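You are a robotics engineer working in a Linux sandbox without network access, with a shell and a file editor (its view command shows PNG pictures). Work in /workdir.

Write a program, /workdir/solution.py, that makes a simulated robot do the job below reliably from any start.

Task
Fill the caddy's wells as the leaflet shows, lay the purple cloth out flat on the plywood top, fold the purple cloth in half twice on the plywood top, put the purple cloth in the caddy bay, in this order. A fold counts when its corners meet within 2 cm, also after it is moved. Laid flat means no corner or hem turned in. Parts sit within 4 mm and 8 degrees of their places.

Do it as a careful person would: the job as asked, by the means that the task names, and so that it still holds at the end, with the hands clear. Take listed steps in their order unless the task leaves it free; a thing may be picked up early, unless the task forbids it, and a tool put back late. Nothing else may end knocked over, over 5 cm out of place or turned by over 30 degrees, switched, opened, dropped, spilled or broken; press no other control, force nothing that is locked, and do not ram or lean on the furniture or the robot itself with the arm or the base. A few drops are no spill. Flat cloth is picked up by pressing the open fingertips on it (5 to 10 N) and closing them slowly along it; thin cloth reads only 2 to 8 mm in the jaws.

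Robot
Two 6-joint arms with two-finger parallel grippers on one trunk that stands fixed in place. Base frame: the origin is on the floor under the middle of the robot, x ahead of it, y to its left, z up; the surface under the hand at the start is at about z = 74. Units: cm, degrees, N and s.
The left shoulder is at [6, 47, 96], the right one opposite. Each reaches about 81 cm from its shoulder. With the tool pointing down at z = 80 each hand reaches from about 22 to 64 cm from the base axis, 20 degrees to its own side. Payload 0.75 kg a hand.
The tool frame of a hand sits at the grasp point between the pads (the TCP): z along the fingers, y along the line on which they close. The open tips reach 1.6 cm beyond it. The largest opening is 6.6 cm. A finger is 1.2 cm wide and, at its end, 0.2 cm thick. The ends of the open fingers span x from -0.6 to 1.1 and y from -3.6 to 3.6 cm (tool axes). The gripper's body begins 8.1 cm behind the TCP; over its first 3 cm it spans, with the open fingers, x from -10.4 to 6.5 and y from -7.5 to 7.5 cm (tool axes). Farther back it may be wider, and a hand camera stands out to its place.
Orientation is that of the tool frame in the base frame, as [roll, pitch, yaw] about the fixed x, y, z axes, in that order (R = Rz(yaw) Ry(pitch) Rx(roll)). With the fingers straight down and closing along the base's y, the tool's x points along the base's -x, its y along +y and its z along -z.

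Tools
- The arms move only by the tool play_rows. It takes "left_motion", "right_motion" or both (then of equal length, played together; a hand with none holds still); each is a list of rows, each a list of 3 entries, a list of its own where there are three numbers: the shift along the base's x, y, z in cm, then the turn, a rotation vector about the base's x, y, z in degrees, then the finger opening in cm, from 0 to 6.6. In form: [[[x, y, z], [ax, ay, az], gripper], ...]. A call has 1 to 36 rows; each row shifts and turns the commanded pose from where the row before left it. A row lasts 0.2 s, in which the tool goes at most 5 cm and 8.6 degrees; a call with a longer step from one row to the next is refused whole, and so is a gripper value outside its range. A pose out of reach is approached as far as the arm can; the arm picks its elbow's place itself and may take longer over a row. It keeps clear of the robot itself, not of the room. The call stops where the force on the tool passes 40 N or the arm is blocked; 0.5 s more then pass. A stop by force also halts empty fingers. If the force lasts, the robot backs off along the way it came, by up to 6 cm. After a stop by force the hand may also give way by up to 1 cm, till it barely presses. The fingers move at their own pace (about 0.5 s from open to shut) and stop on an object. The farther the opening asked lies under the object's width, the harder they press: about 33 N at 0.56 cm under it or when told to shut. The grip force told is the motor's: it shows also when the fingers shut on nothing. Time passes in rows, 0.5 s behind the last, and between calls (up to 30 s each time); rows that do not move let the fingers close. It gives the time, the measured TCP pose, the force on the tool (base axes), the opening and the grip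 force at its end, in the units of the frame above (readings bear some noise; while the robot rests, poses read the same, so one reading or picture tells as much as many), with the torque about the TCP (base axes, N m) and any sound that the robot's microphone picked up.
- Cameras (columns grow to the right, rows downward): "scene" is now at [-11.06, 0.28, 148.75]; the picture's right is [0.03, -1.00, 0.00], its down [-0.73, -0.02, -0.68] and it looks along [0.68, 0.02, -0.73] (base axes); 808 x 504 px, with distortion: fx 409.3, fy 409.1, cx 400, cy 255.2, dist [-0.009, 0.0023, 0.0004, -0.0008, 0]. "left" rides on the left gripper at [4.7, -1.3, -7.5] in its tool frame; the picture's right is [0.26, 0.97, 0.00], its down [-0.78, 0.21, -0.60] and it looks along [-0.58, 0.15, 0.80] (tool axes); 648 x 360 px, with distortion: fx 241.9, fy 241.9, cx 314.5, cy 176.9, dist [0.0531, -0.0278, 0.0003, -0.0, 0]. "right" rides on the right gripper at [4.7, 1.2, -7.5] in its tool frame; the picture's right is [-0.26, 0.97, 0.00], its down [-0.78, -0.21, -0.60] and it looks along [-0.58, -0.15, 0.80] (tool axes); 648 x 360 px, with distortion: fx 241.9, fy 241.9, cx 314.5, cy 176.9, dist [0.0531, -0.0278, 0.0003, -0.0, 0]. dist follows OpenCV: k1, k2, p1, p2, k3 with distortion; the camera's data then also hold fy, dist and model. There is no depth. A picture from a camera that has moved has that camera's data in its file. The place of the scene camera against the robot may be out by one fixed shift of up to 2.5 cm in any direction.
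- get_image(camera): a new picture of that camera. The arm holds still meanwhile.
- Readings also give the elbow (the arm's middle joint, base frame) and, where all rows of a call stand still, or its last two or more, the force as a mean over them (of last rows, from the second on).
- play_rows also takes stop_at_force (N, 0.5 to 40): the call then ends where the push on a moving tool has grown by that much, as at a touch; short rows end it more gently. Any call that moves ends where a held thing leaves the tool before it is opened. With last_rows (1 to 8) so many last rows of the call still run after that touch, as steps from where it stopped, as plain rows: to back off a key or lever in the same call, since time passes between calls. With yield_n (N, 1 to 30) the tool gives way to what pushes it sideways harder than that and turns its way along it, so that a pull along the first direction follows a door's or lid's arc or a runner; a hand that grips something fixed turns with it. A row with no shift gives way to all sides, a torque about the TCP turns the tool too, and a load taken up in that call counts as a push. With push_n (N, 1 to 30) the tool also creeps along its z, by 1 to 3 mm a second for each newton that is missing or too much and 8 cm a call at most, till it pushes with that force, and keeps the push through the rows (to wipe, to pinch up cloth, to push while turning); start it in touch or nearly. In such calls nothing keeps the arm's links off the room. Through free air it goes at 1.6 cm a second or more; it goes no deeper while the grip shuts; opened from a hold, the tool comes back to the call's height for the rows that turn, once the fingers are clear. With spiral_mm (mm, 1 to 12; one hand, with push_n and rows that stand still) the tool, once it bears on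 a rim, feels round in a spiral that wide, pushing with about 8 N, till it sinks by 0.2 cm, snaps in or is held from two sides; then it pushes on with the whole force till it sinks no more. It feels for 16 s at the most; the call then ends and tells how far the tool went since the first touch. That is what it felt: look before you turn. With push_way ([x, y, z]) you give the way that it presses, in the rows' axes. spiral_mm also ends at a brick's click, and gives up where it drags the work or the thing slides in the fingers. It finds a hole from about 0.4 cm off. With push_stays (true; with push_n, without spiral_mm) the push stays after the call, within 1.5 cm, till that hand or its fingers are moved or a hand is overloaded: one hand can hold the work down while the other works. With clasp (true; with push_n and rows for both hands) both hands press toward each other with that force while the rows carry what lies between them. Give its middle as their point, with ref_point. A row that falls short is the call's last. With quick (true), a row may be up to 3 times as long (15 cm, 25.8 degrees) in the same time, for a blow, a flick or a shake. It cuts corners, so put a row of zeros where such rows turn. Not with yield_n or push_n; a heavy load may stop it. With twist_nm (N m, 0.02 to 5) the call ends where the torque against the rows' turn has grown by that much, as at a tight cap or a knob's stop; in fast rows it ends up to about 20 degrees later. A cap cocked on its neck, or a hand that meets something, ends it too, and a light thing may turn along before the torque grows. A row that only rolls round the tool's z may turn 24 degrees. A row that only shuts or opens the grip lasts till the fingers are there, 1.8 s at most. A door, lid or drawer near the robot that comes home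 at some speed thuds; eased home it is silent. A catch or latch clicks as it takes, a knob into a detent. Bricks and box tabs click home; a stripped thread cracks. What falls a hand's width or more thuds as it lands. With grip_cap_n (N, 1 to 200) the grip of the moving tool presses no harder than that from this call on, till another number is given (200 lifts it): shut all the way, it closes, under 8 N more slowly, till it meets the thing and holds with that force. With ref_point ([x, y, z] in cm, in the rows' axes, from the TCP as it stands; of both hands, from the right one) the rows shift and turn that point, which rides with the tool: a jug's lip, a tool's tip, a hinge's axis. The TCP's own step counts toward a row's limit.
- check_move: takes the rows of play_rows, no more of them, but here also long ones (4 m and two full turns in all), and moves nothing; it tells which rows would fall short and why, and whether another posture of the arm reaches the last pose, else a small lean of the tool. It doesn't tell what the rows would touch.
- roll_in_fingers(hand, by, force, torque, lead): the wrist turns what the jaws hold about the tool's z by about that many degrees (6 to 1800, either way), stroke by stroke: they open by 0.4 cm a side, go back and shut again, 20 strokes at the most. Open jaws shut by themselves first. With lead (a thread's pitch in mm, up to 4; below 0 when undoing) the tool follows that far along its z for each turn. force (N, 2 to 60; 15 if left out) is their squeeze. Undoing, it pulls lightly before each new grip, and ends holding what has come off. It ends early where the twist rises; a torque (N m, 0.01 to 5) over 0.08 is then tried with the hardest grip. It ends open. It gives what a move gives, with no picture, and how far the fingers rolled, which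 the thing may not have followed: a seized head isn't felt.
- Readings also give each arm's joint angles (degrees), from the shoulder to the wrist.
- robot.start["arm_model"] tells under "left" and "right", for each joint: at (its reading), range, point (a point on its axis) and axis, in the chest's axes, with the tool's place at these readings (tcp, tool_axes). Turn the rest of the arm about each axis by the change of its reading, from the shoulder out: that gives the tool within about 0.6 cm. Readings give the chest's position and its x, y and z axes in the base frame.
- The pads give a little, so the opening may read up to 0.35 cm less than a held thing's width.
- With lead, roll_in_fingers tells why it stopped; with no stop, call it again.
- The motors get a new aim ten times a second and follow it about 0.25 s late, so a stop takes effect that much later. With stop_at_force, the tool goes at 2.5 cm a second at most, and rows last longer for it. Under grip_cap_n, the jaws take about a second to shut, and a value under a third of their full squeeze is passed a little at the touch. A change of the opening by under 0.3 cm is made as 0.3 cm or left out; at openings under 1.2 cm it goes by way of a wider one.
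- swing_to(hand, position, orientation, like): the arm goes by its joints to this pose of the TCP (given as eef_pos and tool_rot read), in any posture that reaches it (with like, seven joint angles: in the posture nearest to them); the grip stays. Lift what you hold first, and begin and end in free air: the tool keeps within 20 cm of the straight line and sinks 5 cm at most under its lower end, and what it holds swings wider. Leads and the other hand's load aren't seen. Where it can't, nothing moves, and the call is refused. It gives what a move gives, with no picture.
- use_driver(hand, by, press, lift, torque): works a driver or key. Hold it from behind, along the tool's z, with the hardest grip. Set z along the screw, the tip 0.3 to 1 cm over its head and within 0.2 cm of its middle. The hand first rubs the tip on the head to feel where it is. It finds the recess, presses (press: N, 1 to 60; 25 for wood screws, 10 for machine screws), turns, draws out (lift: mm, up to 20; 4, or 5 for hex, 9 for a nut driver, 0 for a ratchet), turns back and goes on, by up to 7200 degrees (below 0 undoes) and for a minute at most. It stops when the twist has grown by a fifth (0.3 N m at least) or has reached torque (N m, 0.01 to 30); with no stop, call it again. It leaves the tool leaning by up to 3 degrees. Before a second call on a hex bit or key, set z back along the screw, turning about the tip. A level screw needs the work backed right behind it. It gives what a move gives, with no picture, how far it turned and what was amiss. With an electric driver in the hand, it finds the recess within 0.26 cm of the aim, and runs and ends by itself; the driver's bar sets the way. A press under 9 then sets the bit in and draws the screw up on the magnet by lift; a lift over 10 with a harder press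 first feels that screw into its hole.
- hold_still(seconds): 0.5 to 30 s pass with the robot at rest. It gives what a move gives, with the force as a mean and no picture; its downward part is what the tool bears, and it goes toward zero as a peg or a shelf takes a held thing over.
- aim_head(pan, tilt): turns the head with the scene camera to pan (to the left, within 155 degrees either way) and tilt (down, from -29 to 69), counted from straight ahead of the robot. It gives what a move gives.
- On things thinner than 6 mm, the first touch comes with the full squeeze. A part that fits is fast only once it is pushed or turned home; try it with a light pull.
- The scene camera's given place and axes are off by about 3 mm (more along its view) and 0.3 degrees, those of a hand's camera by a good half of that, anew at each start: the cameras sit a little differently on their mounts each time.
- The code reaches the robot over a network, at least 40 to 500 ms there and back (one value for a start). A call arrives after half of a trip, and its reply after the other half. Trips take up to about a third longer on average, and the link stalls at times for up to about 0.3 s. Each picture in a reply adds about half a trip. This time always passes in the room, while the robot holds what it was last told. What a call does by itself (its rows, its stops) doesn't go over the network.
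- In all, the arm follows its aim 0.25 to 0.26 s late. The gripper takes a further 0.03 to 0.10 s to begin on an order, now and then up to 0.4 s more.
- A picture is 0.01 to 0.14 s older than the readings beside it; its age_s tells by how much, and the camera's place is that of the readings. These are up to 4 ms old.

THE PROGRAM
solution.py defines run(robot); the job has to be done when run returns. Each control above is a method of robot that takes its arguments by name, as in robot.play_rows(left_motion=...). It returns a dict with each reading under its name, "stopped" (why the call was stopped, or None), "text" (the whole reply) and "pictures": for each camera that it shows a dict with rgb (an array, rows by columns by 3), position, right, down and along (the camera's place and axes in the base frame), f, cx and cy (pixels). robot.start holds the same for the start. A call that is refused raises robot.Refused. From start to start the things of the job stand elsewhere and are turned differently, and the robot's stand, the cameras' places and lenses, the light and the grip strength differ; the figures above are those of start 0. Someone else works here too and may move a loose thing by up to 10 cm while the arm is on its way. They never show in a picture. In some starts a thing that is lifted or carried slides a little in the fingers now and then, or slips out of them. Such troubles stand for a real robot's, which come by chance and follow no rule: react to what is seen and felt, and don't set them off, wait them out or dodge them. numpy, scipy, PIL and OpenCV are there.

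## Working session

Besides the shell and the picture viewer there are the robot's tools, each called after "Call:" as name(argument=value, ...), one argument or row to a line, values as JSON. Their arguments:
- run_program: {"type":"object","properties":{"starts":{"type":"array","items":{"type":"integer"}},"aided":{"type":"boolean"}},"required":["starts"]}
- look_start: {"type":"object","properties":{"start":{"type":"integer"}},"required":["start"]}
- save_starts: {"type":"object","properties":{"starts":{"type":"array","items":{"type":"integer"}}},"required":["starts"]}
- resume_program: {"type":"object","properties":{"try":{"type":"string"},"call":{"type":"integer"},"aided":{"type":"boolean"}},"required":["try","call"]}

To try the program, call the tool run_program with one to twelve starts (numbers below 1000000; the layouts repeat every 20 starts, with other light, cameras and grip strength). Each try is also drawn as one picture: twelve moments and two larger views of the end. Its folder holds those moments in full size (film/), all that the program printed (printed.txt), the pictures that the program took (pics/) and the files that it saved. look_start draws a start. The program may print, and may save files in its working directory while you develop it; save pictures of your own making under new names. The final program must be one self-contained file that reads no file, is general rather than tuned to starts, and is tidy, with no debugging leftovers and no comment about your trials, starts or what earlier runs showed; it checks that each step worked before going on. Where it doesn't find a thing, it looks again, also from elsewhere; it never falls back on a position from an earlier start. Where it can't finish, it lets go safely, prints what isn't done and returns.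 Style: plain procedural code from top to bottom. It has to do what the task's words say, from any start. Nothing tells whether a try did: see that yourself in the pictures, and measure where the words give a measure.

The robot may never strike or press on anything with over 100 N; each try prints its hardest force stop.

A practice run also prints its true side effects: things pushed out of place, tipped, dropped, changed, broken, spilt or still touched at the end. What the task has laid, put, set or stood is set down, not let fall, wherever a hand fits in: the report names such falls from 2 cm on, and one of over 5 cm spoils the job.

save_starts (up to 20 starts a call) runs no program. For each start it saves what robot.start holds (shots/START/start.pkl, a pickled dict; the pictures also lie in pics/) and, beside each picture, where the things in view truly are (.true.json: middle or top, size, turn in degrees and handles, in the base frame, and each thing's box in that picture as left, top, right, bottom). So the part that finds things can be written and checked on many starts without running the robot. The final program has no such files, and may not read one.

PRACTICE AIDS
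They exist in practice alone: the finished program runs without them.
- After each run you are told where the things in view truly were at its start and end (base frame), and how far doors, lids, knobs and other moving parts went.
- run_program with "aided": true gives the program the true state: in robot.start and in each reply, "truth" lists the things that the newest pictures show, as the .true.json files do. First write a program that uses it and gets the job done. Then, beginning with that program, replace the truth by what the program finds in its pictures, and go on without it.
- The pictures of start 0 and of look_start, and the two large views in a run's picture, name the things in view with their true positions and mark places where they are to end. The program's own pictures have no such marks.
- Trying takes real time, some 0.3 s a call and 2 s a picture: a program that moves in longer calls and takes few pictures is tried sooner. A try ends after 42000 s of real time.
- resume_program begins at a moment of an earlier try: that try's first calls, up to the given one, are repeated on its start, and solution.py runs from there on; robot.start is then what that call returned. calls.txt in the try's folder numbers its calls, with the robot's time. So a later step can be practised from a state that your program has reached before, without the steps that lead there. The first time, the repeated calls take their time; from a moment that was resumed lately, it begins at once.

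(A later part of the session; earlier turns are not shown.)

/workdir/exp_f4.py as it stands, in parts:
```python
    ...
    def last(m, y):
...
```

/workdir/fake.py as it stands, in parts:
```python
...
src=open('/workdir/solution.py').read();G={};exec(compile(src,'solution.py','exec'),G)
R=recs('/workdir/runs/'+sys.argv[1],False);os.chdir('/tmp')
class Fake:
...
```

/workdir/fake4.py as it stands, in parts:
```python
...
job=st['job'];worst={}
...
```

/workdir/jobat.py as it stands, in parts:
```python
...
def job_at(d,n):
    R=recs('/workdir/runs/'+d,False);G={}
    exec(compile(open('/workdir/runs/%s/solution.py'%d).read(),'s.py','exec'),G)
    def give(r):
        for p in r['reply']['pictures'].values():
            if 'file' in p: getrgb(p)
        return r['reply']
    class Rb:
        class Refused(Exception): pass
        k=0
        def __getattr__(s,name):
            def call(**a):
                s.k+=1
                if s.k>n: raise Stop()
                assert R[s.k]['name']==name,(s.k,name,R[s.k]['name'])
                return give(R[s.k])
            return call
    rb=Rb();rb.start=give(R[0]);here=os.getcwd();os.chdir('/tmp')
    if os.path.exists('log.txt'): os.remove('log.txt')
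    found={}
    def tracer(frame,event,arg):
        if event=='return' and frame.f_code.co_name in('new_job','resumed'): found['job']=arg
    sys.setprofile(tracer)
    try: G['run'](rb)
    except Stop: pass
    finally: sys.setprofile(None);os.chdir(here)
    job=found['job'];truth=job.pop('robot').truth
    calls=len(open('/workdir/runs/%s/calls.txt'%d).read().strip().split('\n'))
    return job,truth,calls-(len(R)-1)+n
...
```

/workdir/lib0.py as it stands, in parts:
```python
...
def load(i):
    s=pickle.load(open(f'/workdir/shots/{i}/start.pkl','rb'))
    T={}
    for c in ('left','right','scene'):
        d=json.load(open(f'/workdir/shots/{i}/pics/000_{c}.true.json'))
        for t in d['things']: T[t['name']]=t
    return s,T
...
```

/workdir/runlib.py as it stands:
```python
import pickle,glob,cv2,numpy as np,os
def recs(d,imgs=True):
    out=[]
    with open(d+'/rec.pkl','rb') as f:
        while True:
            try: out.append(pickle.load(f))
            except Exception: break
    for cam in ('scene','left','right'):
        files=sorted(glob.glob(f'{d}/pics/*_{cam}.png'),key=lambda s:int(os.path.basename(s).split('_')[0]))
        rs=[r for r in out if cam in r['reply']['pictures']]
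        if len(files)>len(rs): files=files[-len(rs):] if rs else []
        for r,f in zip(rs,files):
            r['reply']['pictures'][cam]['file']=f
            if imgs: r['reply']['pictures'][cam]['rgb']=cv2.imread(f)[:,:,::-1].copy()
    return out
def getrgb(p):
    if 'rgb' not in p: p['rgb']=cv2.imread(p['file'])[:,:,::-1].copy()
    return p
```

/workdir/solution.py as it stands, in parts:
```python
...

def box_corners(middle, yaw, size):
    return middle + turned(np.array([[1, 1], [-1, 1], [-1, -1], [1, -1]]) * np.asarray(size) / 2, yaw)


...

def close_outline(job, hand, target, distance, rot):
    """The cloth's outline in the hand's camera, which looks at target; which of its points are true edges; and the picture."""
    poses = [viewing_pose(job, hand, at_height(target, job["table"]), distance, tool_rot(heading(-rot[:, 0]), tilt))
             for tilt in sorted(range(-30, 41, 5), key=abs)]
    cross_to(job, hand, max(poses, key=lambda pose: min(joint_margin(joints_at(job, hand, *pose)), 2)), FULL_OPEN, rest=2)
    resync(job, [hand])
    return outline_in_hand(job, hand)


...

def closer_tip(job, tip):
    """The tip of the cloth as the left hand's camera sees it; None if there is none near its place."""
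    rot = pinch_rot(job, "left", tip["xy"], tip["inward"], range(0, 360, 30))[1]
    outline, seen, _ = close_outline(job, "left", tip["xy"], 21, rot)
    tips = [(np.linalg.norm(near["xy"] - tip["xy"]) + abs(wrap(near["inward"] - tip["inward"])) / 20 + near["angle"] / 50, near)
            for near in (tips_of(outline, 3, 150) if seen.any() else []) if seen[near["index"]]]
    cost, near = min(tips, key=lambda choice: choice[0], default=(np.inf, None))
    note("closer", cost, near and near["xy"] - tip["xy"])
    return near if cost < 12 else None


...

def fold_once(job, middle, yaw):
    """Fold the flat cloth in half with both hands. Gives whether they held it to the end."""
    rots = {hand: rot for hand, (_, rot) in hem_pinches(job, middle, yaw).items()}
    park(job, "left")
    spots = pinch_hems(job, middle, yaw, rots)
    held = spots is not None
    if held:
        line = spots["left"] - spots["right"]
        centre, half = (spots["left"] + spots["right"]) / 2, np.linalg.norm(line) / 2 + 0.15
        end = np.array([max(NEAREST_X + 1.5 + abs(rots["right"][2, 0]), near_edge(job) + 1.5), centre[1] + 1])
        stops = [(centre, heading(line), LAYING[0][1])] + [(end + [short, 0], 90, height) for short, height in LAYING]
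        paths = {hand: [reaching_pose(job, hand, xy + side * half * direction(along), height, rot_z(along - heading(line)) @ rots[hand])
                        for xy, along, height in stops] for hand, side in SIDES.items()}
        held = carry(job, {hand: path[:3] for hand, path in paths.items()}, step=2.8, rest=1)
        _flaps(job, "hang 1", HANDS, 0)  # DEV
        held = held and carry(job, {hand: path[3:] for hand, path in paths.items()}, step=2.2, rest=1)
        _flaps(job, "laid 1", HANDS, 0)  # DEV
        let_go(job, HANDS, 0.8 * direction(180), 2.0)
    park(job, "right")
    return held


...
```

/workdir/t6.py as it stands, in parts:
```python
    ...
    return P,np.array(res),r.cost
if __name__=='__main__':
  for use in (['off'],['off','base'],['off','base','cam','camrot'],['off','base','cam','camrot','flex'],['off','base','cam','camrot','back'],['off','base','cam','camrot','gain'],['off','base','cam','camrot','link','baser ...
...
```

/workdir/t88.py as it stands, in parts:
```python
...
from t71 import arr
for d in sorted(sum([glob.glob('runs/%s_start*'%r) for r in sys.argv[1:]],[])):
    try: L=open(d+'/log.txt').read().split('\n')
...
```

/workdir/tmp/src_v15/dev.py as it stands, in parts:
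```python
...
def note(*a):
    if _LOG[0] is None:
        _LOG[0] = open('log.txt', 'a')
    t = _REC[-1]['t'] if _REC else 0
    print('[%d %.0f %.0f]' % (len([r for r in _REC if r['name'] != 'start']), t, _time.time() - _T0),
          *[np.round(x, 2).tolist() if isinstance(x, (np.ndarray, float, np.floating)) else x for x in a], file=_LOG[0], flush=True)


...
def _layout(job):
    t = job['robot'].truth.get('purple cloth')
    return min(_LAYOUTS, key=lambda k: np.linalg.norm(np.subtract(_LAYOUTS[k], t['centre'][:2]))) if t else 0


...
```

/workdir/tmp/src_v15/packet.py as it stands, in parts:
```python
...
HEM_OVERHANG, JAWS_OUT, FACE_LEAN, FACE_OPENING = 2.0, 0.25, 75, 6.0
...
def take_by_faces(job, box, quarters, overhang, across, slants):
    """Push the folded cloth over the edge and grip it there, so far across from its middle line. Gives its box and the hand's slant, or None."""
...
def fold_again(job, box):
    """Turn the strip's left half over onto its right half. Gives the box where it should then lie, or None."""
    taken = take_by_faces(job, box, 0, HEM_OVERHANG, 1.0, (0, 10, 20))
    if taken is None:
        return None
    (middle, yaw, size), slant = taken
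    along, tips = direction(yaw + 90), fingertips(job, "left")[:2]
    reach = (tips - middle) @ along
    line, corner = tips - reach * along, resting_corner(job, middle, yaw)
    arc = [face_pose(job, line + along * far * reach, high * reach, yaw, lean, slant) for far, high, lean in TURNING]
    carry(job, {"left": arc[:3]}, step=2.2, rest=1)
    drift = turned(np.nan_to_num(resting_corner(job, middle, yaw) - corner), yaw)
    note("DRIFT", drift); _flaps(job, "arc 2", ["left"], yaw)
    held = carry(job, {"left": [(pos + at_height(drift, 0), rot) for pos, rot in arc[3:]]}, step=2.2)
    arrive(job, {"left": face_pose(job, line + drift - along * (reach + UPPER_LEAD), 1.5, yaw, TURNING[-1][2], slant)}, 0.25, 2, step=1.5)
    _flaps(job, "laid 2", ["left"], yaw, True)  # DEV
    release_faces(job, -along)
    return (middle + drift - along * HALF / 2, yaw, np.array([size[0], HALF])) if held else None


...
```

```bash
cd /workdir && cat > replay.py <<'E'
# replay(run, patch): runs that try's own solution.py on its recorded replies; patch(G) may wrap functions
import os,numpy as np
from runlib import *
class Stop(BaseException): pass
def replay(d,patch,upto=10**9):
    R=recs('/workdir/runs/'+d,False);G={}
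    exec(compile(open('/workdir/runs/%s/solution.py'%d).read(),'s.py','exec'),G)
    def give(r):
        for p in r['reply']['pictures'].values():
            if 'file' in p: getrgb(p)
        return r['reply']
    class Rb:
        class Refused(Exception): pass
        k=0
        def __getattr__(s,name):
            def call(**a):
                s.k+=1
                if s.k>min(upto,len(R)-1): raise Stop()
                assert R[s.k]['name']==name,(s.k,name,R[s.k]['name'])
                return give(R[s.k])
            return call
    rb=Rb();rb.start=give(R[0]);here=os.getcwd();os.makedirs('/tmp/rp%d'%os.getpid(),exist_ok=True);os.chdir('/tmp/rp%d'%os.getpid())
    G['note']=lambda *a:None
    G['_rb']=rb
    patch(G)
    try: G['run'](rb)
    except Stop: pass
    finally: os.chdir(here)
    return G
E
cat > t89.py <<'E'
import sys,glob,pickle,os,numpy as np,cv2
from replay import *
from multiprocessing import Pool
def one(d):
    out=[]
    def patch(G):
        oc,og,oh=G['closer_tip'],G['gather'],G['close_outline'];last={}
        def co(job,*a):
            r=oh(job,*a);last['r']=r;return r
        def ct(job,tip):
            r=oc(job,tip)
            if r is not None:
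                cam=last['r'][2];u=np.arange(-7,7,.05);X,Y=np.meshgrid(u,u+4)
                P=r['xy']+G['turned'](np.stack([Y,X],-1).reshape(-1,2),r['inward'])
                im=G['sample'](cam['rgb'],G['project'](cam,np.c_[P,np.full(len(P),74.3)])).reshape(len(u),len(u),3)
                c=G['_corners'](job);loc=np.c_[G['turned'](c[:,:2]-r['xy'],-r['inward']),c[:,2]-74.1]
                out.append(dict(run=d,rec=G['_rb'].k,im=im,tip=r,loc=loc,holds=[],outline=G['turned'](last['r'][0]-r['xy'],-r['inward']),seen=last['r'][1]))
            return r
        def ga(job,hands,force):
            r=og(job,hands,force)
            if force==6 and out: out[-1]['holds'].append(job['left']['opening'])
            return r
        G.update(closer_tip=ct,gather=ga,close_outline=co)
        def stop(*a): raise Stop()
        G['fold_once']=stop
    try: replay(d,patch)
    except Exception as e: print(d,repr(e))
    return out
if __name__=='__main__':
    ds=sorted(os.path.basename(p) for r in sys.argv[1:] for p in glob.glob('runs/%s_start*'%r))
    res=sum(Pool(2).map(one,ds,1),[]);pickle.dump(res,open('tmp/pinches_%s.pkl'%sys.argv[1],'wb'));print(len(res))
E
time python3 t89.py 041
```

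```text
Not done: the cloth is untouched, and these parts are not in their wells: red
Not done: the cloth is untouched, and these parts are not in their wells: green
Not done: the cloth is untouched, and these parts are not in their wells: green
30
real	4m33.447s
user	6m53.075s
sys	0m4.972s
```

```bash
cd /workdir && cat > t90.py <<'E'
import sys,pickle,numpy as np,cv2
res=pickle.load(open('tmp/pinches_%s.pkl'%sys.argv[1],'rb'))[int(sys.argv[2]):int(sys.argv[3])]
ims=[]
for r in res:
    im=cv2.resize(r['im'][:,:,::-1],(220,220),interpolation=cv2.INTER_AREA);im=np.clip(im*(190/np.percentile(im.mean(2),90)),0,255).astype(np.uint8).copy()
    k=np.argmin(np.linalg.norm(r['loc'][:,:2],axis=1));l=r['loc'][k]
    cv2.circle(im,(int((l[1]+7)*220/14),int((l[0]+3)*220/14)),3,(0,0,255),-1)
    cv2.putText(im,'%s:%d %s z%.1f a%d'%(r['run'].split('start')[1],r['rec'],'ABCD'[k],l[2],r['tip']['angle']),(2,12),0,.42,(0,0,0),1)
    cv2.putText(im,'h '+' '.join('%.2f'%h for h in r['holds']),(2,26),0,.42,(0,0,0),1);ims.append(im)
ims+=[0*ims[0]]*(-len(ims)%6)
cv2.imwrite('tmp/a.png',np.vstack([np.hstack(ims[i:i+6]) for i in range(0,len(ims),6)]))
E
python3 t90.py 041 0 30
```

```text
(no output)
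```

View /workdir/tmp/a.png

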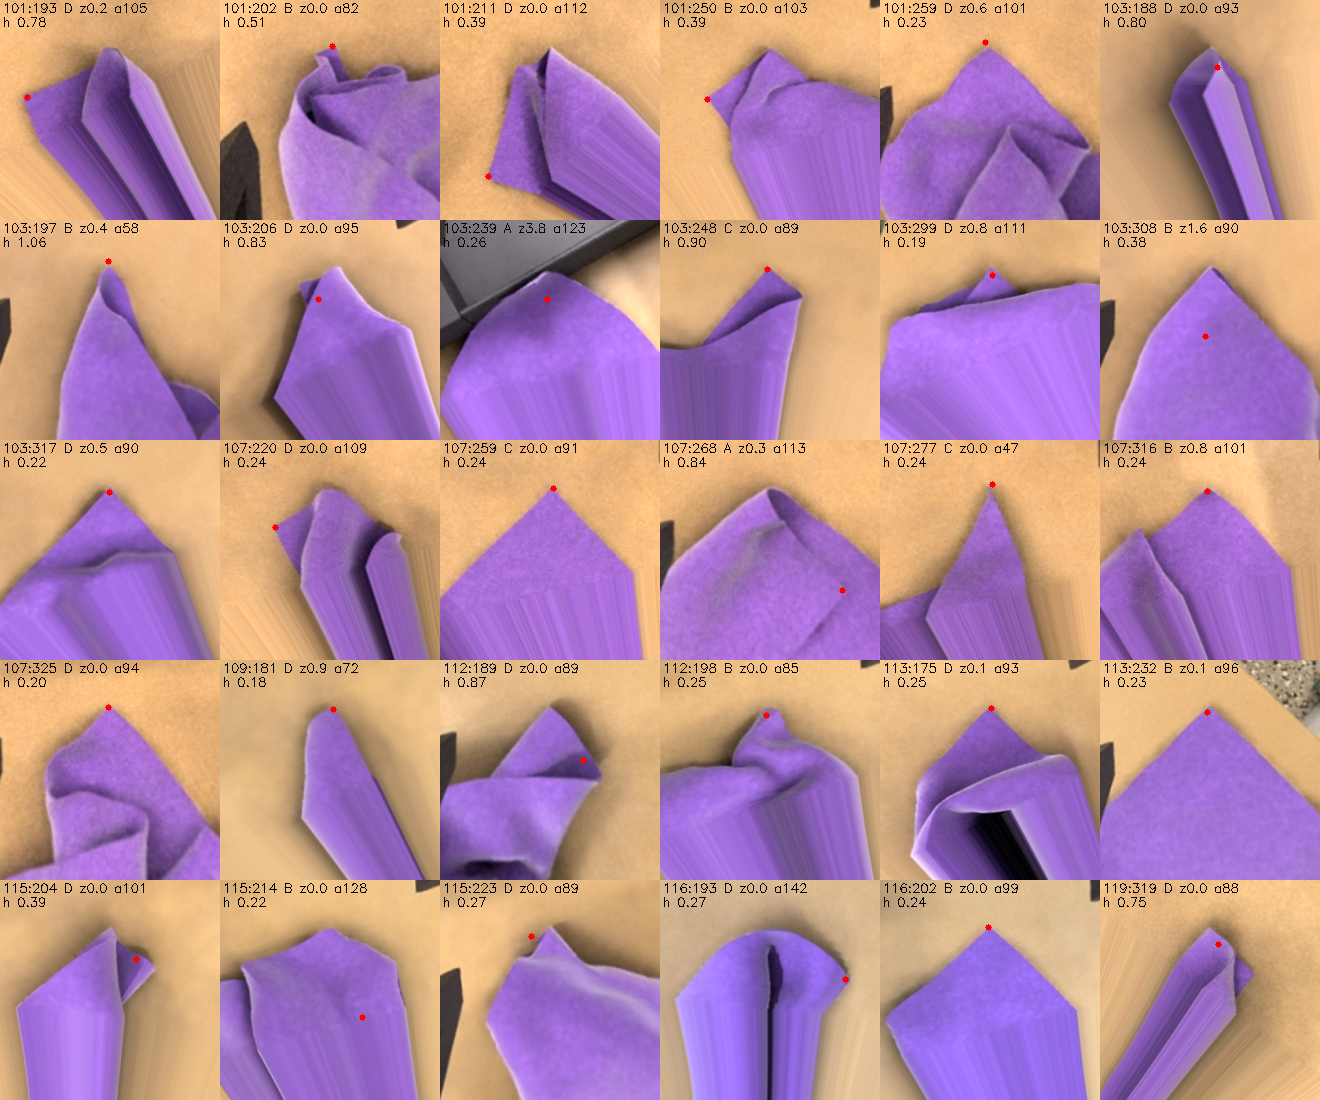

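```bash
cd /workdir && python3 - <<'E'
s=open('src/packet.py').read()
s=s.replace("taken = take_by_faces(job, box, 0, HEM_OVERHANG, 1.0, (0, 10, 20))","taken = take_by_faces(job, box, 0, HEM_OVERHANG, job['v']['across'], (0, 10, 20))")
open('src/packet.py','w').write(s)
E
cat > exp_k8.py <<'E'


DEV_LIMIT = 1400


def _variant(job):
    note('LAYOUT', _layout(job))
    return dict(skip=False, across=2.5 if _layout(job) % 2 else 1.8)
E
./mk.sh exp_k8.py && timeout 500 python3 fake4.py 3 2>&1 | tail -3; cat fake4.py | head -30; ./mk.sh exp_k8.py
```

```text
3151 solution.py
slide 9.8 None
Done.
{('left', 'things'): (1.6, [29.0, 40.0, 76.0]), ('left', 'caddy'): (0.5, [30.0, 2.0, 78.0]), ('left', 'margin'): (1.1, [64.0, 65.0, 76.0]), ('right', 'things'): (0.9, [29.0, 11.0, 77.0]), ('right', 'caddy'): (0.8, [32.0, -8.0, 77.0]), ('right', 'margin'): (1.7, [37.0, 11.0, 83.0])}
# dry run of the cloth steps with a drawn cloth: fake4.py LAYOUT
import sys,os,numpy as np,lib0,cv2
src=open('/workdir/solution.py').read();G={};exec(compile(src,'solution.py','exec'),G)
S,T=lib0.load(int(sys.argv[1]));os.chdir('/tmp')
A=np.array
st={'poly':A([[38,20],[55,24],[50,38],[40,36.]]),'n':0}
class Fake:
    class Refused(Exception): pass
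    def __init__(s):
        s.start=dict(S,truth=list(T.values()))
        s.pose={h:G['reading'](s.start,h) for h in ('left','right')};s.cmd=dict(s.pose);s.g={'left':6.6,'right':6.6};s.t=0;s.first=True
        s.mount={}
        for h in s.pose:
            c=G['camera_of'](S['pictures'][h]);p,r=s.pose[h];s.mount[h]=(r.T@(c['pos']-p),c['axes']@r)
    def rep(s):
        d=dict(t=s.t,stopped=None,text='',pictures={},truth=list(T.values()))
        for h,(p,r) in s.pose.items():
            d.update({h+'_eef_pos':list(p),h+'_tool_rot':list(G['Rotation'].from_matrix(r).as_euler('xyz',degrees=True)),h+'_opening':max(.2,s.g[h]),h+'_contact_force':[0,0,0],h+'_gripper_force':0})
        return d
    def play_rows(s,**k):
        n=0
        for h in s.pose:
            rows=k.get(h+'_motion',[]);assert len(rows)<=36;n=max(n,len(rows))
            for a,b,g in rows:
                assert np.linalg.norm(a)<=5 and np.linalg.norm(b)<=8.6 and 0<=g<=6.6,(a,b,g)
                s.cmd[h]=(s.cmd[h][0]+a,G['rot_vec'](b)@s.cmd[h][1]);s.g[h]=g
                qc=G['inverse'](h,*s.cmd[h]);q=G['inverse'](h,*s.pose[h]);one=np.ones(6)
                s.pose[h]=G['forward'](h,np.clip(q,qc-G['joint_lead'](qc,one),qc-G['joint_lead'](qc,-one)))
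                st.setdefault('track',[]).append((h,s.pose[h],g))
        s.t+=.2*n+.6
3151 solution.py
```

Call:
run_program(
  starts=[140,141,142,143,144,145,146,147,148,149,150,151],
  aided=true,
)

```text
start 140: the program ran to its end; ended at 723 s after 387 calls; force stops 1, the hardest at 40 N; side effects: none; picture: runs/044_start140/film.png
truly, at the start (base frame, cm): wax tin middle [55.3, -43.1, 76.4], turned 98.0 degrees; pocket lube can middle [37.5, -25.8, 79.6], turned -174.0 degrees; tyre sealant bottle middle [45.8, -27.6, 78.6], turned 15.0 degrees; chrome polish bottle middle [60.4, -29.5, 78.9], turned -147.0 degrees; visor spray bottle middle [39.7, -39.2, 79.0], turned 44.0 degrees; touch-up paint bottle middle [24.1, -35.3, 77.4], turned 37.0 degrees; spare bulb case middle [54.1, -33.9, 76.9], turned -157.0 degrees; purple cloth middle [45.8, 27.7, 75.6], its own corners [[41.9, 27.5, 74.1], [43.1, 16.3, 74.1], [39.7, 25.5, 74.1], [56.3, 39.9, 74.6]], 29% lying open; plywood top top [56.0, 0.0, 74.0], turned -90.0 degrees; caddy bay top [34.6, -10.0, 74.4], turned -90.0 degrees; care kit caddy middle [41.0, -10.0, 75.5], turned -90.0 degrees
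truly, at the end (base frame, cm): wax tin middle [54.1, -3.4, 76.8], turned 146.0 degrees; pocket lube can middle [54.4, -10.7, 80.0], turned -175.0 degrees; tyre sealant bottle middle [54.2, -17.1, 79.0], turned 90.0 degrees; chrome polish bottle middle [47.8, -3.0, 79.3], turned -90.0 degrees; visor spray bottle middle [48.0, -9.0, 79.4], turned -28.0 degrees; touch-up paint bottle middle [48.0, -13.6, 77.8], turned 109.0 degrees; spare bulb case middle [48.0, -18.0, 77.3], turned -90.0 degrees; purple cloth middle [34.5, -10.1, 74.9], its own corners [[28.4, -2.3, 75.0], [29.1, -4.5, 75.0], [28.1, -2.5, 74.5], [27.9, -2.3, 74.7]], 26% lying open; plywood top top [56.0, 0.0, 74.0], turned -90.0 degrees; caddy bay top [34.7, -9.9, 74.4], turned -90.0 degrees
Done.

start 141: the program ran to its end; ended at 1620 s after 711 calls; force stops 0; side effects: none; picture: runs/044_start141/film.png
truly, at the start (base frame, cm): wax tin middle [49.6, -29.5, 76.4], turned -86.0 degrees; pocket lube can middle [69.6, -33.7, 79.6], turned -148.0 degrees; tyre sealant bottle middle [36.4, -26.4, 78.6], turned -109.0 degrees; chrome polish bottle middle [53.6, -41.4, 78.9], turned -84.0 degrees; visor spray bottle middle [41.5, -46.8, 79.0], turned -127.0 degrees; touch-up paint bottle middle [40.9, -34.1, 77.4], turned -115.0 degrees; spare bulb case middle [65.3, -26.2, 76.9], turned -170.0 degrees; purple cloth middle [45.6, 29.3, 76.3], its own corners [[40.9, 27.5, 74.1], [48.2, 20.4, 74.1], [40.1, 25.0, 78.2], [50.5, 41.7, 74.3]], 21% lying open; plywood top top [66.0, 0.0, 74.0], turned -90.0 degrees; caddy bay top [44.6, -10.0, 74.4], turned -90.0 degrees
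truly, at the end (base frame, cm): wax tin middle [64.2, -4.1, 76.8], turned 9.0 degrees; pocket lube can middle [65.2, -11.2, 80.0], turned -129.0 degrees; tyre sealant bottle middle [65.7, -17.7, 79.0], turned -84.0 degrees; chrome polish bottle middle [58.0, -4.2, 79.3], turned -85.0 degrees; visor spray bottle middle [58.6, -10.3, 79.4], turned -14.0 degrees; touch-up paint bottle middle [59.1, -14.9, 77.8], turned -65.0 degrees; spare bulb case middle [59.5, -19.1, 77.3], turned -83.0 degrees; purple cloth middle [44.0, -9.1, 75.0], its own corners [[37.7, -2.8, 77.4], [37.7, -2.5, 78.0], [38.2, -2.9, 78.0], [37.9, -3.1, 76.8]], 25% lying open; plywood top top [66.0, 0.0, 74.0], turned -90.0 degrees; caddy bay top [45.6, -12.3, 74.4], turned -84.0 degrees
Done.

start 142: the program ran to its end; ended at 1273 s after 549 calls; force stops 0; side effects: none; picture: runs/044_start142/film.png
truly, at the start (base frame, cm): wax tin middle [60.1, -22.1, 76.4], turned 41.0 degrees; pocket lube can middle [63.3, -10.5, 79.6], turned -146.0 degrees; tyre sealant bottle middle [37.9, -22.1, 78.6], turned 34.0 degrees; chrome polish bottle middle [51.4, -28.2, 78.9], turned 168.0 degrees; visor spray bottle middle [44.4, -35.3, 79.0], turned 24.0 degrees; touch-up paint bottle middle [33.4, -30.0, 77.4], turned -111.0 degrees; spare bulb case middle [28.4, -26.4, 76.9], turned 8.0 degrees; purple cloth middle [45.5, 37.0, 76.0], its own corners [[40.5, 36.5, 74.1], [46.9, 29.7, 74.1], [47.5, 31.3, 77.4], [48.8, 49.8, 74.1]], 23% lying open; plywood top top [56.0, 10.0, 74.0], turned -90.0 degrees; caddy bay top [34.6, 0.0, 74.4], turned -90.0 degrees; care kit caddy middle [41.0, 0.0, 75.5], turned -90.0 degrees
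truly, at the end (base frame, cm): wax tin middle [53.9, 6.5, 76.8], turned 116.0 degrees; pocket lube can middle [54.2, -0.7, 80.0], turned -131.0 degrees; tyre sealant bottle middle [54.1, -7.3, 79.0], turned 0.0 degrees; chrome polish bottle middle [47.6, 6.8, 79.3], turned -90.0 degrees; visor spray bottle middle [47.7, 0.8, 79.4], turned 39.0 degrees; touch-up paint bottle middle [47.9, -3.8, 77.8], turned -81.0 degrees; spare bulb case middle [47.8, -8.1, 77.3], turned -90.0 degrees; purple cloth middle [34.4, 0.5, 75.0], its own corners [[27.6, 8.0, 75.3], [27.9, 7.3, 75.4], [28.6, 8.3, 74.6], [27.7, 7.7, 75.1]], 26% lying open; plywood top top [56.0, 10.0, 74.0], turned -90.0 degrees; caddy bay top [34.6, 0.0, 74.4], turned -90.0 degrees
Done.

start 143: the program ran to its end; ended at 803 s after 444 calls; force stops 0; side effects: none; picture: runs/044_start143/film.png
truly, at the start (base frame, cm): wax tin middle [57.4, -27.3, 76.4], turned 2.0 degrees; pocket lube can middle [41.8, -40.7, 79.6], turned 141.0 degrees; tyre sealant bottle middle [28.7, -23.2, 78.6], turned -77.0 degrees; chrome polish bottle middle [49.5, -27.8, 78.9], turned -168.0 degrees; visor spray bottle middle [26.0, -30.8, 79.0], turned -125.0 degrees; touch-up paint bottle middle [44.4, -20.7, 77.4], turned -94.0 degrees; spare bulb case middle [27.0, -37.5, 76.9], turned 156.0 degrees; purple cloth middle [39.1, 26.7, 76.2], its own corners [[34.0, 25.8, 74.1], [38.4, 16.9, 74.1], [33.3, 25.3, 77.5], [47.1, 34.4, 74.1]], 20% lying open; plywood top top [51.0, 5.0, 74.0], turned -90.0 degrees; caddy bay top [29.6, -5.0, 74.4], turned -90.0 degrees; care kit caddy middle [36.0, -5.0, 75.5], turned -90.0 degrees; leaflet middle [70.7, 2.0, 87.3], turned -83.0 degrees
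truly, at the end (base frame, cm): wax tin middle [49.0, 1.6, 76.8], turned -60.0 degrees; pocket lube can middle [49.5, -5.4, 80.0], turned 168.0 degrees; tyre sealant bottle middle [49.3, -11.7, 79.0], turned -1.0 degrees; chrome polish bottle middle [42.8, 2.3, 79.3], turned -90.0 degrees; visor spray bottle middle [43.0, -3.7, 79.4], turned 159.0 degrees; touch-up paint bottle middle [42.9, -8.3, 77.8], turned -50.0 degrees; spare bulb case middle [42.9, -12.6, 77.3], turned 90.0 degrees; purple cloth middle [29.3, -3.7, 75.0], its own corners [[22.8, 3.3, 75.1], [22.8, 3.7, 75.1], [22.4, 3.4, 74.5], [23.5, 3.5, 74.5]], 27% lying open; plywood top top [51.0, 5.0, 74.0], turned -90.0 degrees; caddy bay top [29.8, -4.5, 74.4], turned -90.0 degrees
Done.

start 144: the program ran to its end; ended at 699 s after 338 calls; force stops 0; side effects: none; picture: runs/044_start144/film.png
truly, at the start (base frame, cm): wax tin middle [48.7, -23.3, 76.4], turned -123.0 degrees; pocket lube can middle [60.2, -28.7, 79.6], turned -139.0 degrees; tyre sealant bottle middle [34.4, -43.0, 78.6], turned -73.0 degrees; chrome polish bottle middle [41.8, -32.4, 78.9], turned 102.0 degrees; visor spray bottle middle [36.8, -23.8, 79.0], turned 19.0 degrees; touch-up paint bottle middle [60.8, -21.6, 77.4], turned 4.0 degrees; spare bulb case middle [42.4, -41.9, 76.9], turned 158.0 degrees; purple cloth middle [45.1, 33.6, 75.9], its own corners [[40.6, 33.2, 74.1], [46.2, 25.1, 74.1], [39.3, 28.9, 77.4], [52.1, 44.9, 74.1]], 22% lying open; plywood top top [61.0, 5.0, 74.0], turned -90.0 degrees; caddy bay top [39.6, -5.0, 74.4], turned -90.0 degrees; care kit caddy middle [46.0, -5.0, 75.5], turned -90.0 degrees
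truly, at the end (base frame, cm): wax tin middle [59.0, 1.5, 76.8], turned -3.0 degrees; pocket lube can middle [59.3, -5.6, 80.0], turned -124.0 degrees; tyre sealant bottle middle [59.3, -12.2, 79.0], turned -89.0 degrees; chrome polish bottle middle [52.7, 1.8, 79.3], turned 89.0 degrees; visor spray bottle middle [52.9, -4.2, 79.4], turned 4.0 degrees; touch-up paint bottle middle [52.9, -8.8, 77.8], turned 33.0 degrees; spare bulb case middle [52.9, -13.1, 77.3], turned 90.0 degrees; purple cloth middle [39.7, -5.0, 74.8], its own corners [[32.7, 2.0, 75.2], [33.1, 1.4, 74.5], [32.7, 2.0, 74.9], [32.7, 2.5, 75.1]], 26% lying open; plywood top top [61.0, 5.0, 74.0], turned -90.0 degrees; caddy bay top [39.7, -5.0, 74.4], turned -90.0 degrees
Done.

start 145: the program ran to its end; ended at 988 s after 491 calls; force stops 0; side effects: none; picture: runs/044_start145/film.png
truly, at the start (base frame, cm): wax tin middle [28.1, -33.2, 76.4], turned -1.0 degrees; pocket lube can middle [34.9, -23.2, 79.6], turned -101.0 degrees; tyre sealant bottle middle [59.3, -11.7, 78.6], turned -112.0 degrees; chrome polish bottle middle [25.5, -23.9, 78.9], turned 4.0 degrees; visor spray bottle middle [49.7, -35.4, 79.0], turned -97.0 degrees; touch-up paint bottle middle [43.9, -26.3, 77.4], turned -35.0 degrees; spare bulb case middle [29.7, -47.8, 76.9], turned -41.0 degrees; purple cloth middle [37.9, 32.3, 75.9], its own corners [[33.6, 32.7, 74.1], [38.7, 24.6, 74.1], [31.8, 29.0, 77.5], [44.4, 43.9, 74.1]], 21% lying open; plywood top top [51.0, 5.0, 74.0], turned -90.0 degrees; caddy bay top [29.6, -5.0, 74.4], turned -90.0 degrees; care kit caddy middle [36.0, -5.0, 75.5], turned -90.0 degrees; leaflet middle [74.4, -12.7, 87.3], turned -92.0 degrees
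truly, at the end (base frame, cm): wax tin middle [48.9, 1.6, 76.8], turned -138.0 degrees; pocket lube can middle [49.3, -5.6, 80.0], turned -102.0 degrees; tyre sealant bottle middle [49.3, -12.1, 79.0], turned -90.0 degrees; chrome polish bottle middle [42.8, 1.9, 79.3], turned -90.0 degrees; visor spray bottle middle [43.0, -4.0, 79.4], turned -167.0 degrees; touch-up paint bottle middle [42.8, -8.5, 77.8], turned 10.0 degrees; spare bulb case middle [42.8, -12.9, 77.3], turned -90.0 degrees; purple cloth middle [28.9, -4.7, 75.0], its own corners [[22.7, 2.1, 75.3], [23.8, 3.3, 74.5], [21.8, 2.7, 74.5], [22.6, 3.1, 74.8]], 26% lying open; plywood top top [51.0, 5.0, 74.0], turned -90.0 degrees; caddy bay top [29.7, -4.8, 74.4], turned -90.0 degrees
Done.

start 146: the program ran to its end; ended at 825 s after 375 calls; force stops 0; side effects: none; picture: runs/044_start146/film.png
truly, at the start (base frame, cm): wax tin middle [41.9, -43.8, 76.4], turned 94.0 degrees; pocket lube can middle [32.0, -47.8, 79.6], turned 12.0 degrees; tyre sealant bottle middle [34.4, -38.2, 78.6], turned -178.0 degrees; chrome polish bottle middle [50.7, -43.6, 78.9], turned 71.0 degrees; visor spray bottle middle [65.9, -35.0, 79.0], turned 144.0 degrees; touch-up paint bottle middle [44.1, -53.9, 77.4], turned 45.0 degrees; spare bulb case middle [50.7, -36.0, 76.9], turned 78.0 degrees; purple cloth middle [42.4, 11.0, 76.1], its own corners [[38.2, 8.9, 74.1], [45.3, 1.6, 74.1], [37.3, 6.4, 77.3], [50.3, 18.9, 74.1]], 21% lying open; plywood top top [61.0, -10.0, 74.0], turned -90.0 degrees; caddy bay top [39.6, -20.0, 74.4], turned -90.0 degrees; care kit caddy middle [46.0, -20.0, 75.5], turned -90.0 degrees
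truly, at the end (base frame, cm): wax tin middle [58.8, -13.7, 76.8], turned 139.0 degrees; pocket lube can middle [59.2, -20.9, 80.0], turned 77.0 degrees; tyre sealant bottle middle [59.2, -27.3, 79.0], turned -91.0 degrees; chrome polish bottle middle [52.6, -13.3, 79.3], turned 90.0 degrees; visor spray bottle middle [52.7, -19.1, 79.4], turned -171.0 degrees; touch-up paint bottle middle [52.7, -23.8, 77.8], turned 134.0 degrees; spare bulb case middle [52.8, -28.1, 77.3], turned 90.0 degrees; purple cloth middle [39.4, -19.6, 74.8], its own corners [[33.1, -11.8, 75.3], [33.0, -11.7, 74.7], [33.3, -11.7, 74.5], [33.2, -12.8, 75.4]], 27% lying open; plywood top top [61.0, -10.0, 74.0], turned -90.0 degrees; caddy bay top [39.5, -20.0, 74.4], turned -90.0 degrees
Done.

start 147: the program ran to its end; ended at 929 s after 463 calls; force stops 0; side effects: none; picture: runs/044_start147/film.png
truly, at the start (base frame, cm): wax tin middle [64.3, -21.5, 76.4], turned -116.0 degrees; pocket lube can middle [44.5, -26.3, 79.6], turned 109.0 degrees; tyre sealant bottle middle [23.4, -43.3, 78.6], turned 64.0 degrees; chrome polish bottle middle [44.2, -39.4, 78.9], turned -116.0 degrees; visor spray bottle middle [35.0, -20.8, 79.0], turned -67.0 degrees; touch-up paint bottle middle [36.5, -29.7, 77.4], turned 4.0 degrees; spare bulb case middle [22.9, -28.9, 76.9], turned -113.0 degrees; purple cloth middle [36.8, 22.0, 76.5], its own corners [[32.2, 20.3, 74.1], [37.4, 11.9, 74.1], [31.1, 18.4, 77.7], [40.7, 33.4, 74.1]], 20% lying open; plywood top top [51.0, 5.0, 74.0], turned -90.0 degrees; caddy bay top [29.6, -5.0, 74.4], turned -90.0 degrees; care kit caddy middle [36.0, -5.0, 75.5], turned -90.0 degrees; leaflet middle [68.5, 5.8, 87.3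], turned -94.0 degrees
truly, at the end (base frame, cm): wax tin middle [49.1, 1.7, 76.8], turned -116.0 degrees; pocket lube can middle [49.7, -5.4, 80.0], turned 122.0 degrees; tyre sealant bottle middle [49.5, -12.0, 79.0], turned -180.0 degrees; chrome polish bottle middle [42.9, 2.0, 79.3], turned -90.0 degrees; visor spray bottle middle [43.3, -3.8, 79.4], turned -171.0 degrees; touch-up paint bottle middle [43.3, -8.4, 77.8], turned 49.0 degrees; spare bulb case middle [43.2, -12.9, 77.3], turned 91.0 degrees; purple cloth middle [29.7, -4.1, 74.9], its own corners [[23.3, 3.9, 74.8], [23.5, 3.3, 75.0], [24.1, 3.5, 74.5], [23.8, 3.5, 74.6]], 26% lying open; plywood top top [51.0, 5.0, 74.0], turned -90.0 degrees; caddy bay top [30.0, -4.8, 74.4], turned -90.0 degrees
Done.

start 148: the program ran to its end; ended at 880 s after 470 calls; force stops 0; side effects: none; picture: runs/044_start148/film.png
truly, at the start (base frame, cm): wax tin middle [39.9, -30.1, 76.4], turned -152.0 degrees; pocket lube can middle [73.6, -28.4, 79.6], turned -55.0 degrees; tyre sealant bottle middle [58.9, -24.6, 78.6], turned -64.0 degrees; chrome polish bottle middle [48.8, -26.7, 78.9], turned 54.0 degrees; visor spray bottle middle [40.3, -21.2, 79.0], turned -109.0 degrees; touch-up paint bottle middle [72.2, -20.5, 77.4], turned 179.0 degrees; spare bulb case middle [48.1, -43.5, 76.9], turned 43.0 degrees; purple cloth middle [52.5, 27.5, 76.3], its own corners [[48.2, 27.2, 74.1], [55.1, 20.8, 74.1], [49.6, 23.6, 80.8], [50.2, 41.1, 74.1]], 21% lying open; plywood top top [61.0, 5.0, 74.0], turned -90.0 degrees; caddy bay top [39.6, -5.0, 74.4], turned -90.0 degrees; care kit caddy middle [46.0, -5.0, 75.5], turned -90.0 degrees
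truly, at the end (base frame, cm): wax tin middle [58.7, 1.5, 76.8], turned 148.0 degrees; pocket lube can middle [59.2, -5.8, 80.0], turned -40.0 degrees; tyre sealant bottle middle [59.3, -12.2, 79.0], turned 91.0 degrees; chrome polish bottle middle [52.6, 1.8, 79.3], turned 90.0 degrees; visor spray bottle middle [52.8, -4.2, 79.4], turned -64.0 degrees; touch-up paint bottle middle [52.9, -8.7, 77.8], turned -136.0 degrees; spare bulb case middle [52.9, -13.0, 77.3], turned 90.0 degrees; purple cloth middle [39.6, -5.2, 74.8], its own corners [[33.1, 2.1, 74.6], [32.3, 2.0, 74.8], [32.5, 1.6, 75.0], [33.2, 1.9, 74.5]], 27% lying open; plywood top top [61.0, 5.0, 74.0], turned -90.0 degrees; caddy bay top [39.7, -4.9, 74.4], turned -90.0 degrees
Done.

start 149: the program ran to its end; ended at 702 s after 360 calls; force stops 0; side effects: none; picture: runs/044_start149/film.png
truly, at the start (base frame, cm): wax tin middle [53.9, -26.1, 76.4], turned -19.0 degrees; pocket lube can middle [64.7, -21.3, 79.6], turned 82.0 degrees; tyre sealant bottle middle [43.3, -37.4, 78.6], turned -103.0 degrees; chrome polish bottle middle [33.3, -38.2, 78.9], turned 72.0 degrees; visor spray bottle middle [58.5, -33.6, 79.0], turned -166.0 degrees; touch-up paint bottle middle [44.7, -22.2, 77.4], turned 95.0 degrees; spare bulb case middle [33.8, -28.1, 76.9], turned -171.0 degrees; purple cloth middle [46.6, 23.2, 75.9], its own corners [[42.4, 23.7, 74.1], [46.7, 16.7, 74.1], [42.5, 20.7, 74.8], [56.2, 34.4, 75.0]], 21% lying open; plywood top top [61.0, 5.0, 74.0], turned -90.0 degrees; caddy bay top [39.6, -5.0, 74.4], turned -90.0 degrees; care kit caddy middle [46.0, -5.0, 75.5], turned -90.0 degrees
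truly, at the end (base frame, cm): wax tin middle [58.8, 1.5, 76.8], turned -49.0 degrees; pocket lube can middle [59.1, -5.7, 80.0], turned 96.0 degrees; tyre sealant bottle middle [59.3, -12.2, 79.0], turned -90.0 degrees; chrome polish bottle middle [52.6, 1.9, 79.3], turned -90.0 degrees; visor spray bottle middle [52.8, -4.3, 79.4], turned -121.0 degrees; touch-up paint bottle middle [52.9, -8.8, 77.8], turned 125.0 degrees; spare bulb case middle [52.8, -13.2, 77.3], turned 89.0 degrees; purple cloth middle [39.0, -4.8, 74.9], its own corners [[32.6, 2.9, 74.7], [32.4, 1.5, 75.1], [33.4, 3.4, 74.5], [33.0, 3.3, 74.6]], 26% lying open; plywood top top [61.0, 5.0, 74.0], turned -90.0 degrees; caddy bay top [39.6, -5.0, 74.4], turned -90.0 degrees
Done.

start 150: the program ran to its end; ended at 801 s after 347 calls; force stops 0; side effects: none; picture: runs/044_start150/film.png
truly, at the start (base frame, cm): wax tin middle [40.5, -29.7, 76.4], turned -179.0 degrees; pocket lube can middle [53.0, -30.2, 79.6], turned -27.0 degrees; tyre sealant bottle middle [44.7, -42.1, 78.6], turned 19.0 degrees; chrome polish bottle middle [61.8, -24.2, 78.9], turned -173.0 degrees; visor spray bottle middle [68.2, -35.7, 79.0], turned 31.0 degrees; touch-up paint bottle middle [60.0, -36.5, 77.4], turned -35.0 degrees; spare bulb case middle [30.3, -37.4, 76.9], turned -26.0 degrees; purple cloth middle [47.3, 30.5, 75.6], its own corners [[41.7, 30.1, 74.1], [48.6, 22.5, 74.1], [53.1, 21.9, 74.1], [53.0, 43.5, 74.3]], 29% lying open; plywood top top [61.0, 0.0, 74.0], turned -90.0 degrees; caddy bay top [39.6, -10.0, 74.4], turned -90.0 degrees; care kit caddy middle [46.0, -10.0, 75.5], turned -90.0 degrees
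truly, at the end (base frame, cm): wax tin middle [58.6, -3.6, 76.8], turned -120.0 degrees; pocket lube can middle [59.2, -10.9, 80.0], turned -13.0 degrees; tyre sealant bottle middle [59.1, -17.3, 79.0], turned 180.0 degrees; chrome polish bottle middle [52.5, -3.3, 79.3], turned 90.0 degrees; visor spray bottle middle [52.6, -9.2, 79.4], turned 76.0 degrees; touch-up paint bottle middle [52.8, -14.0, 77.8], turned 24.0 degrees; spare bulb case middle [52.8, -18.2, 77.3], turned -89.0 degrees; purple cloth middle [39.4, -9.9, 74.9], its own corners [[32.9, -2.4, 74.8], [33.1, -3.1, 75.4], [32.9, -2.4, 74.5], [32.7, -2.3, 74.6]], 27% lying open; plywood top top [61.0, 0.0, 74.0], turned -90.0 degrees; caddy bay top [39.5, -10.1, 74.4], turned -90.0 degrees
Done.

start 151: the program ran to its end; ended at 767 s after 373 calls; force stops 0; side effects: ck cloth on the floor; picture: runs/044_start151/film.png
truly, at the start (base frame, cm): wax tin middle [44.6, -42.6, 76.4], turned 159.0 degrees; pocket lube can middle [58.5, -22.7, 79.6], turned 136.0 degrees; tyre sealant bottle middle [36.4, -25.2, 78.6], turned -156.0 degrees; chrome polish bottle middle [62.5, -32.9, 78.9], turned -101.0 degrees; visor spray bottle middle [46.1, -26.4, 79.0], turned 90.0 degrees; touch-up paint bottle middle [49.5, -20.0, 77.4], turned 116.0 degrees; spare bulb case middle [50.8, -32.9, 76.9], turned 134.0 degrees; purple cloth middle [46.6, 36.1, 76.4], its own corners [[42.0, 35.8, 74.1], [47.1, 29.5, 74.1], [40.1, 33.8, 74.1], [45.8, 48.7, 74.1]], 20% lying open; plywood top top [61.0, 5.0, 74.0], turned -90.0 degrees; caddy bay top [39.6, -5.0, 74.4], turned -90.0 degrees; care kit caddy middle [46.0, -5.0, 75.5], turned -90.0 degrees
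truly, at the end (base frame, cm): wax tin middle [58.9, 1.5, 76.8], turned 100.0 degrees; pocket lube can middle [59.2, -5.9, 80.0], turned 136.0 degrees; tyre sealant bottle middle [59.1, -12.3, 79.0], turned 180.0 degrees; chrome polish bottle middle [52.6, 1.8, 79.3], turned -90.0 degrees; visor spray bottle middle [52.9, -4.2, 79.4], turned 121.0 degrees; touch-up paint bottle middle [52.9, -8.8, 77.8], turned 147.0 degrees; spare bulb case middle [52.9, -13.2, 77.3], turned 90.0 degrees; purple cloth middle [49.3, 70.7, 1.1], its own corners [[29.5, 71.1, 0.1], [51.6, 67.6, 2.7], [68.7, 72.2, 0.1], [49.4, 72.4, 0.5]], 25% lying open; plywood top top [61.0, 5.0, 74.0], turned -90.0 degrees; caddy bay top [39.6, -5.0, 74.4], turned -90.0 degrees
Not done: the cloth is not laid flat, folded and put in the bay
```

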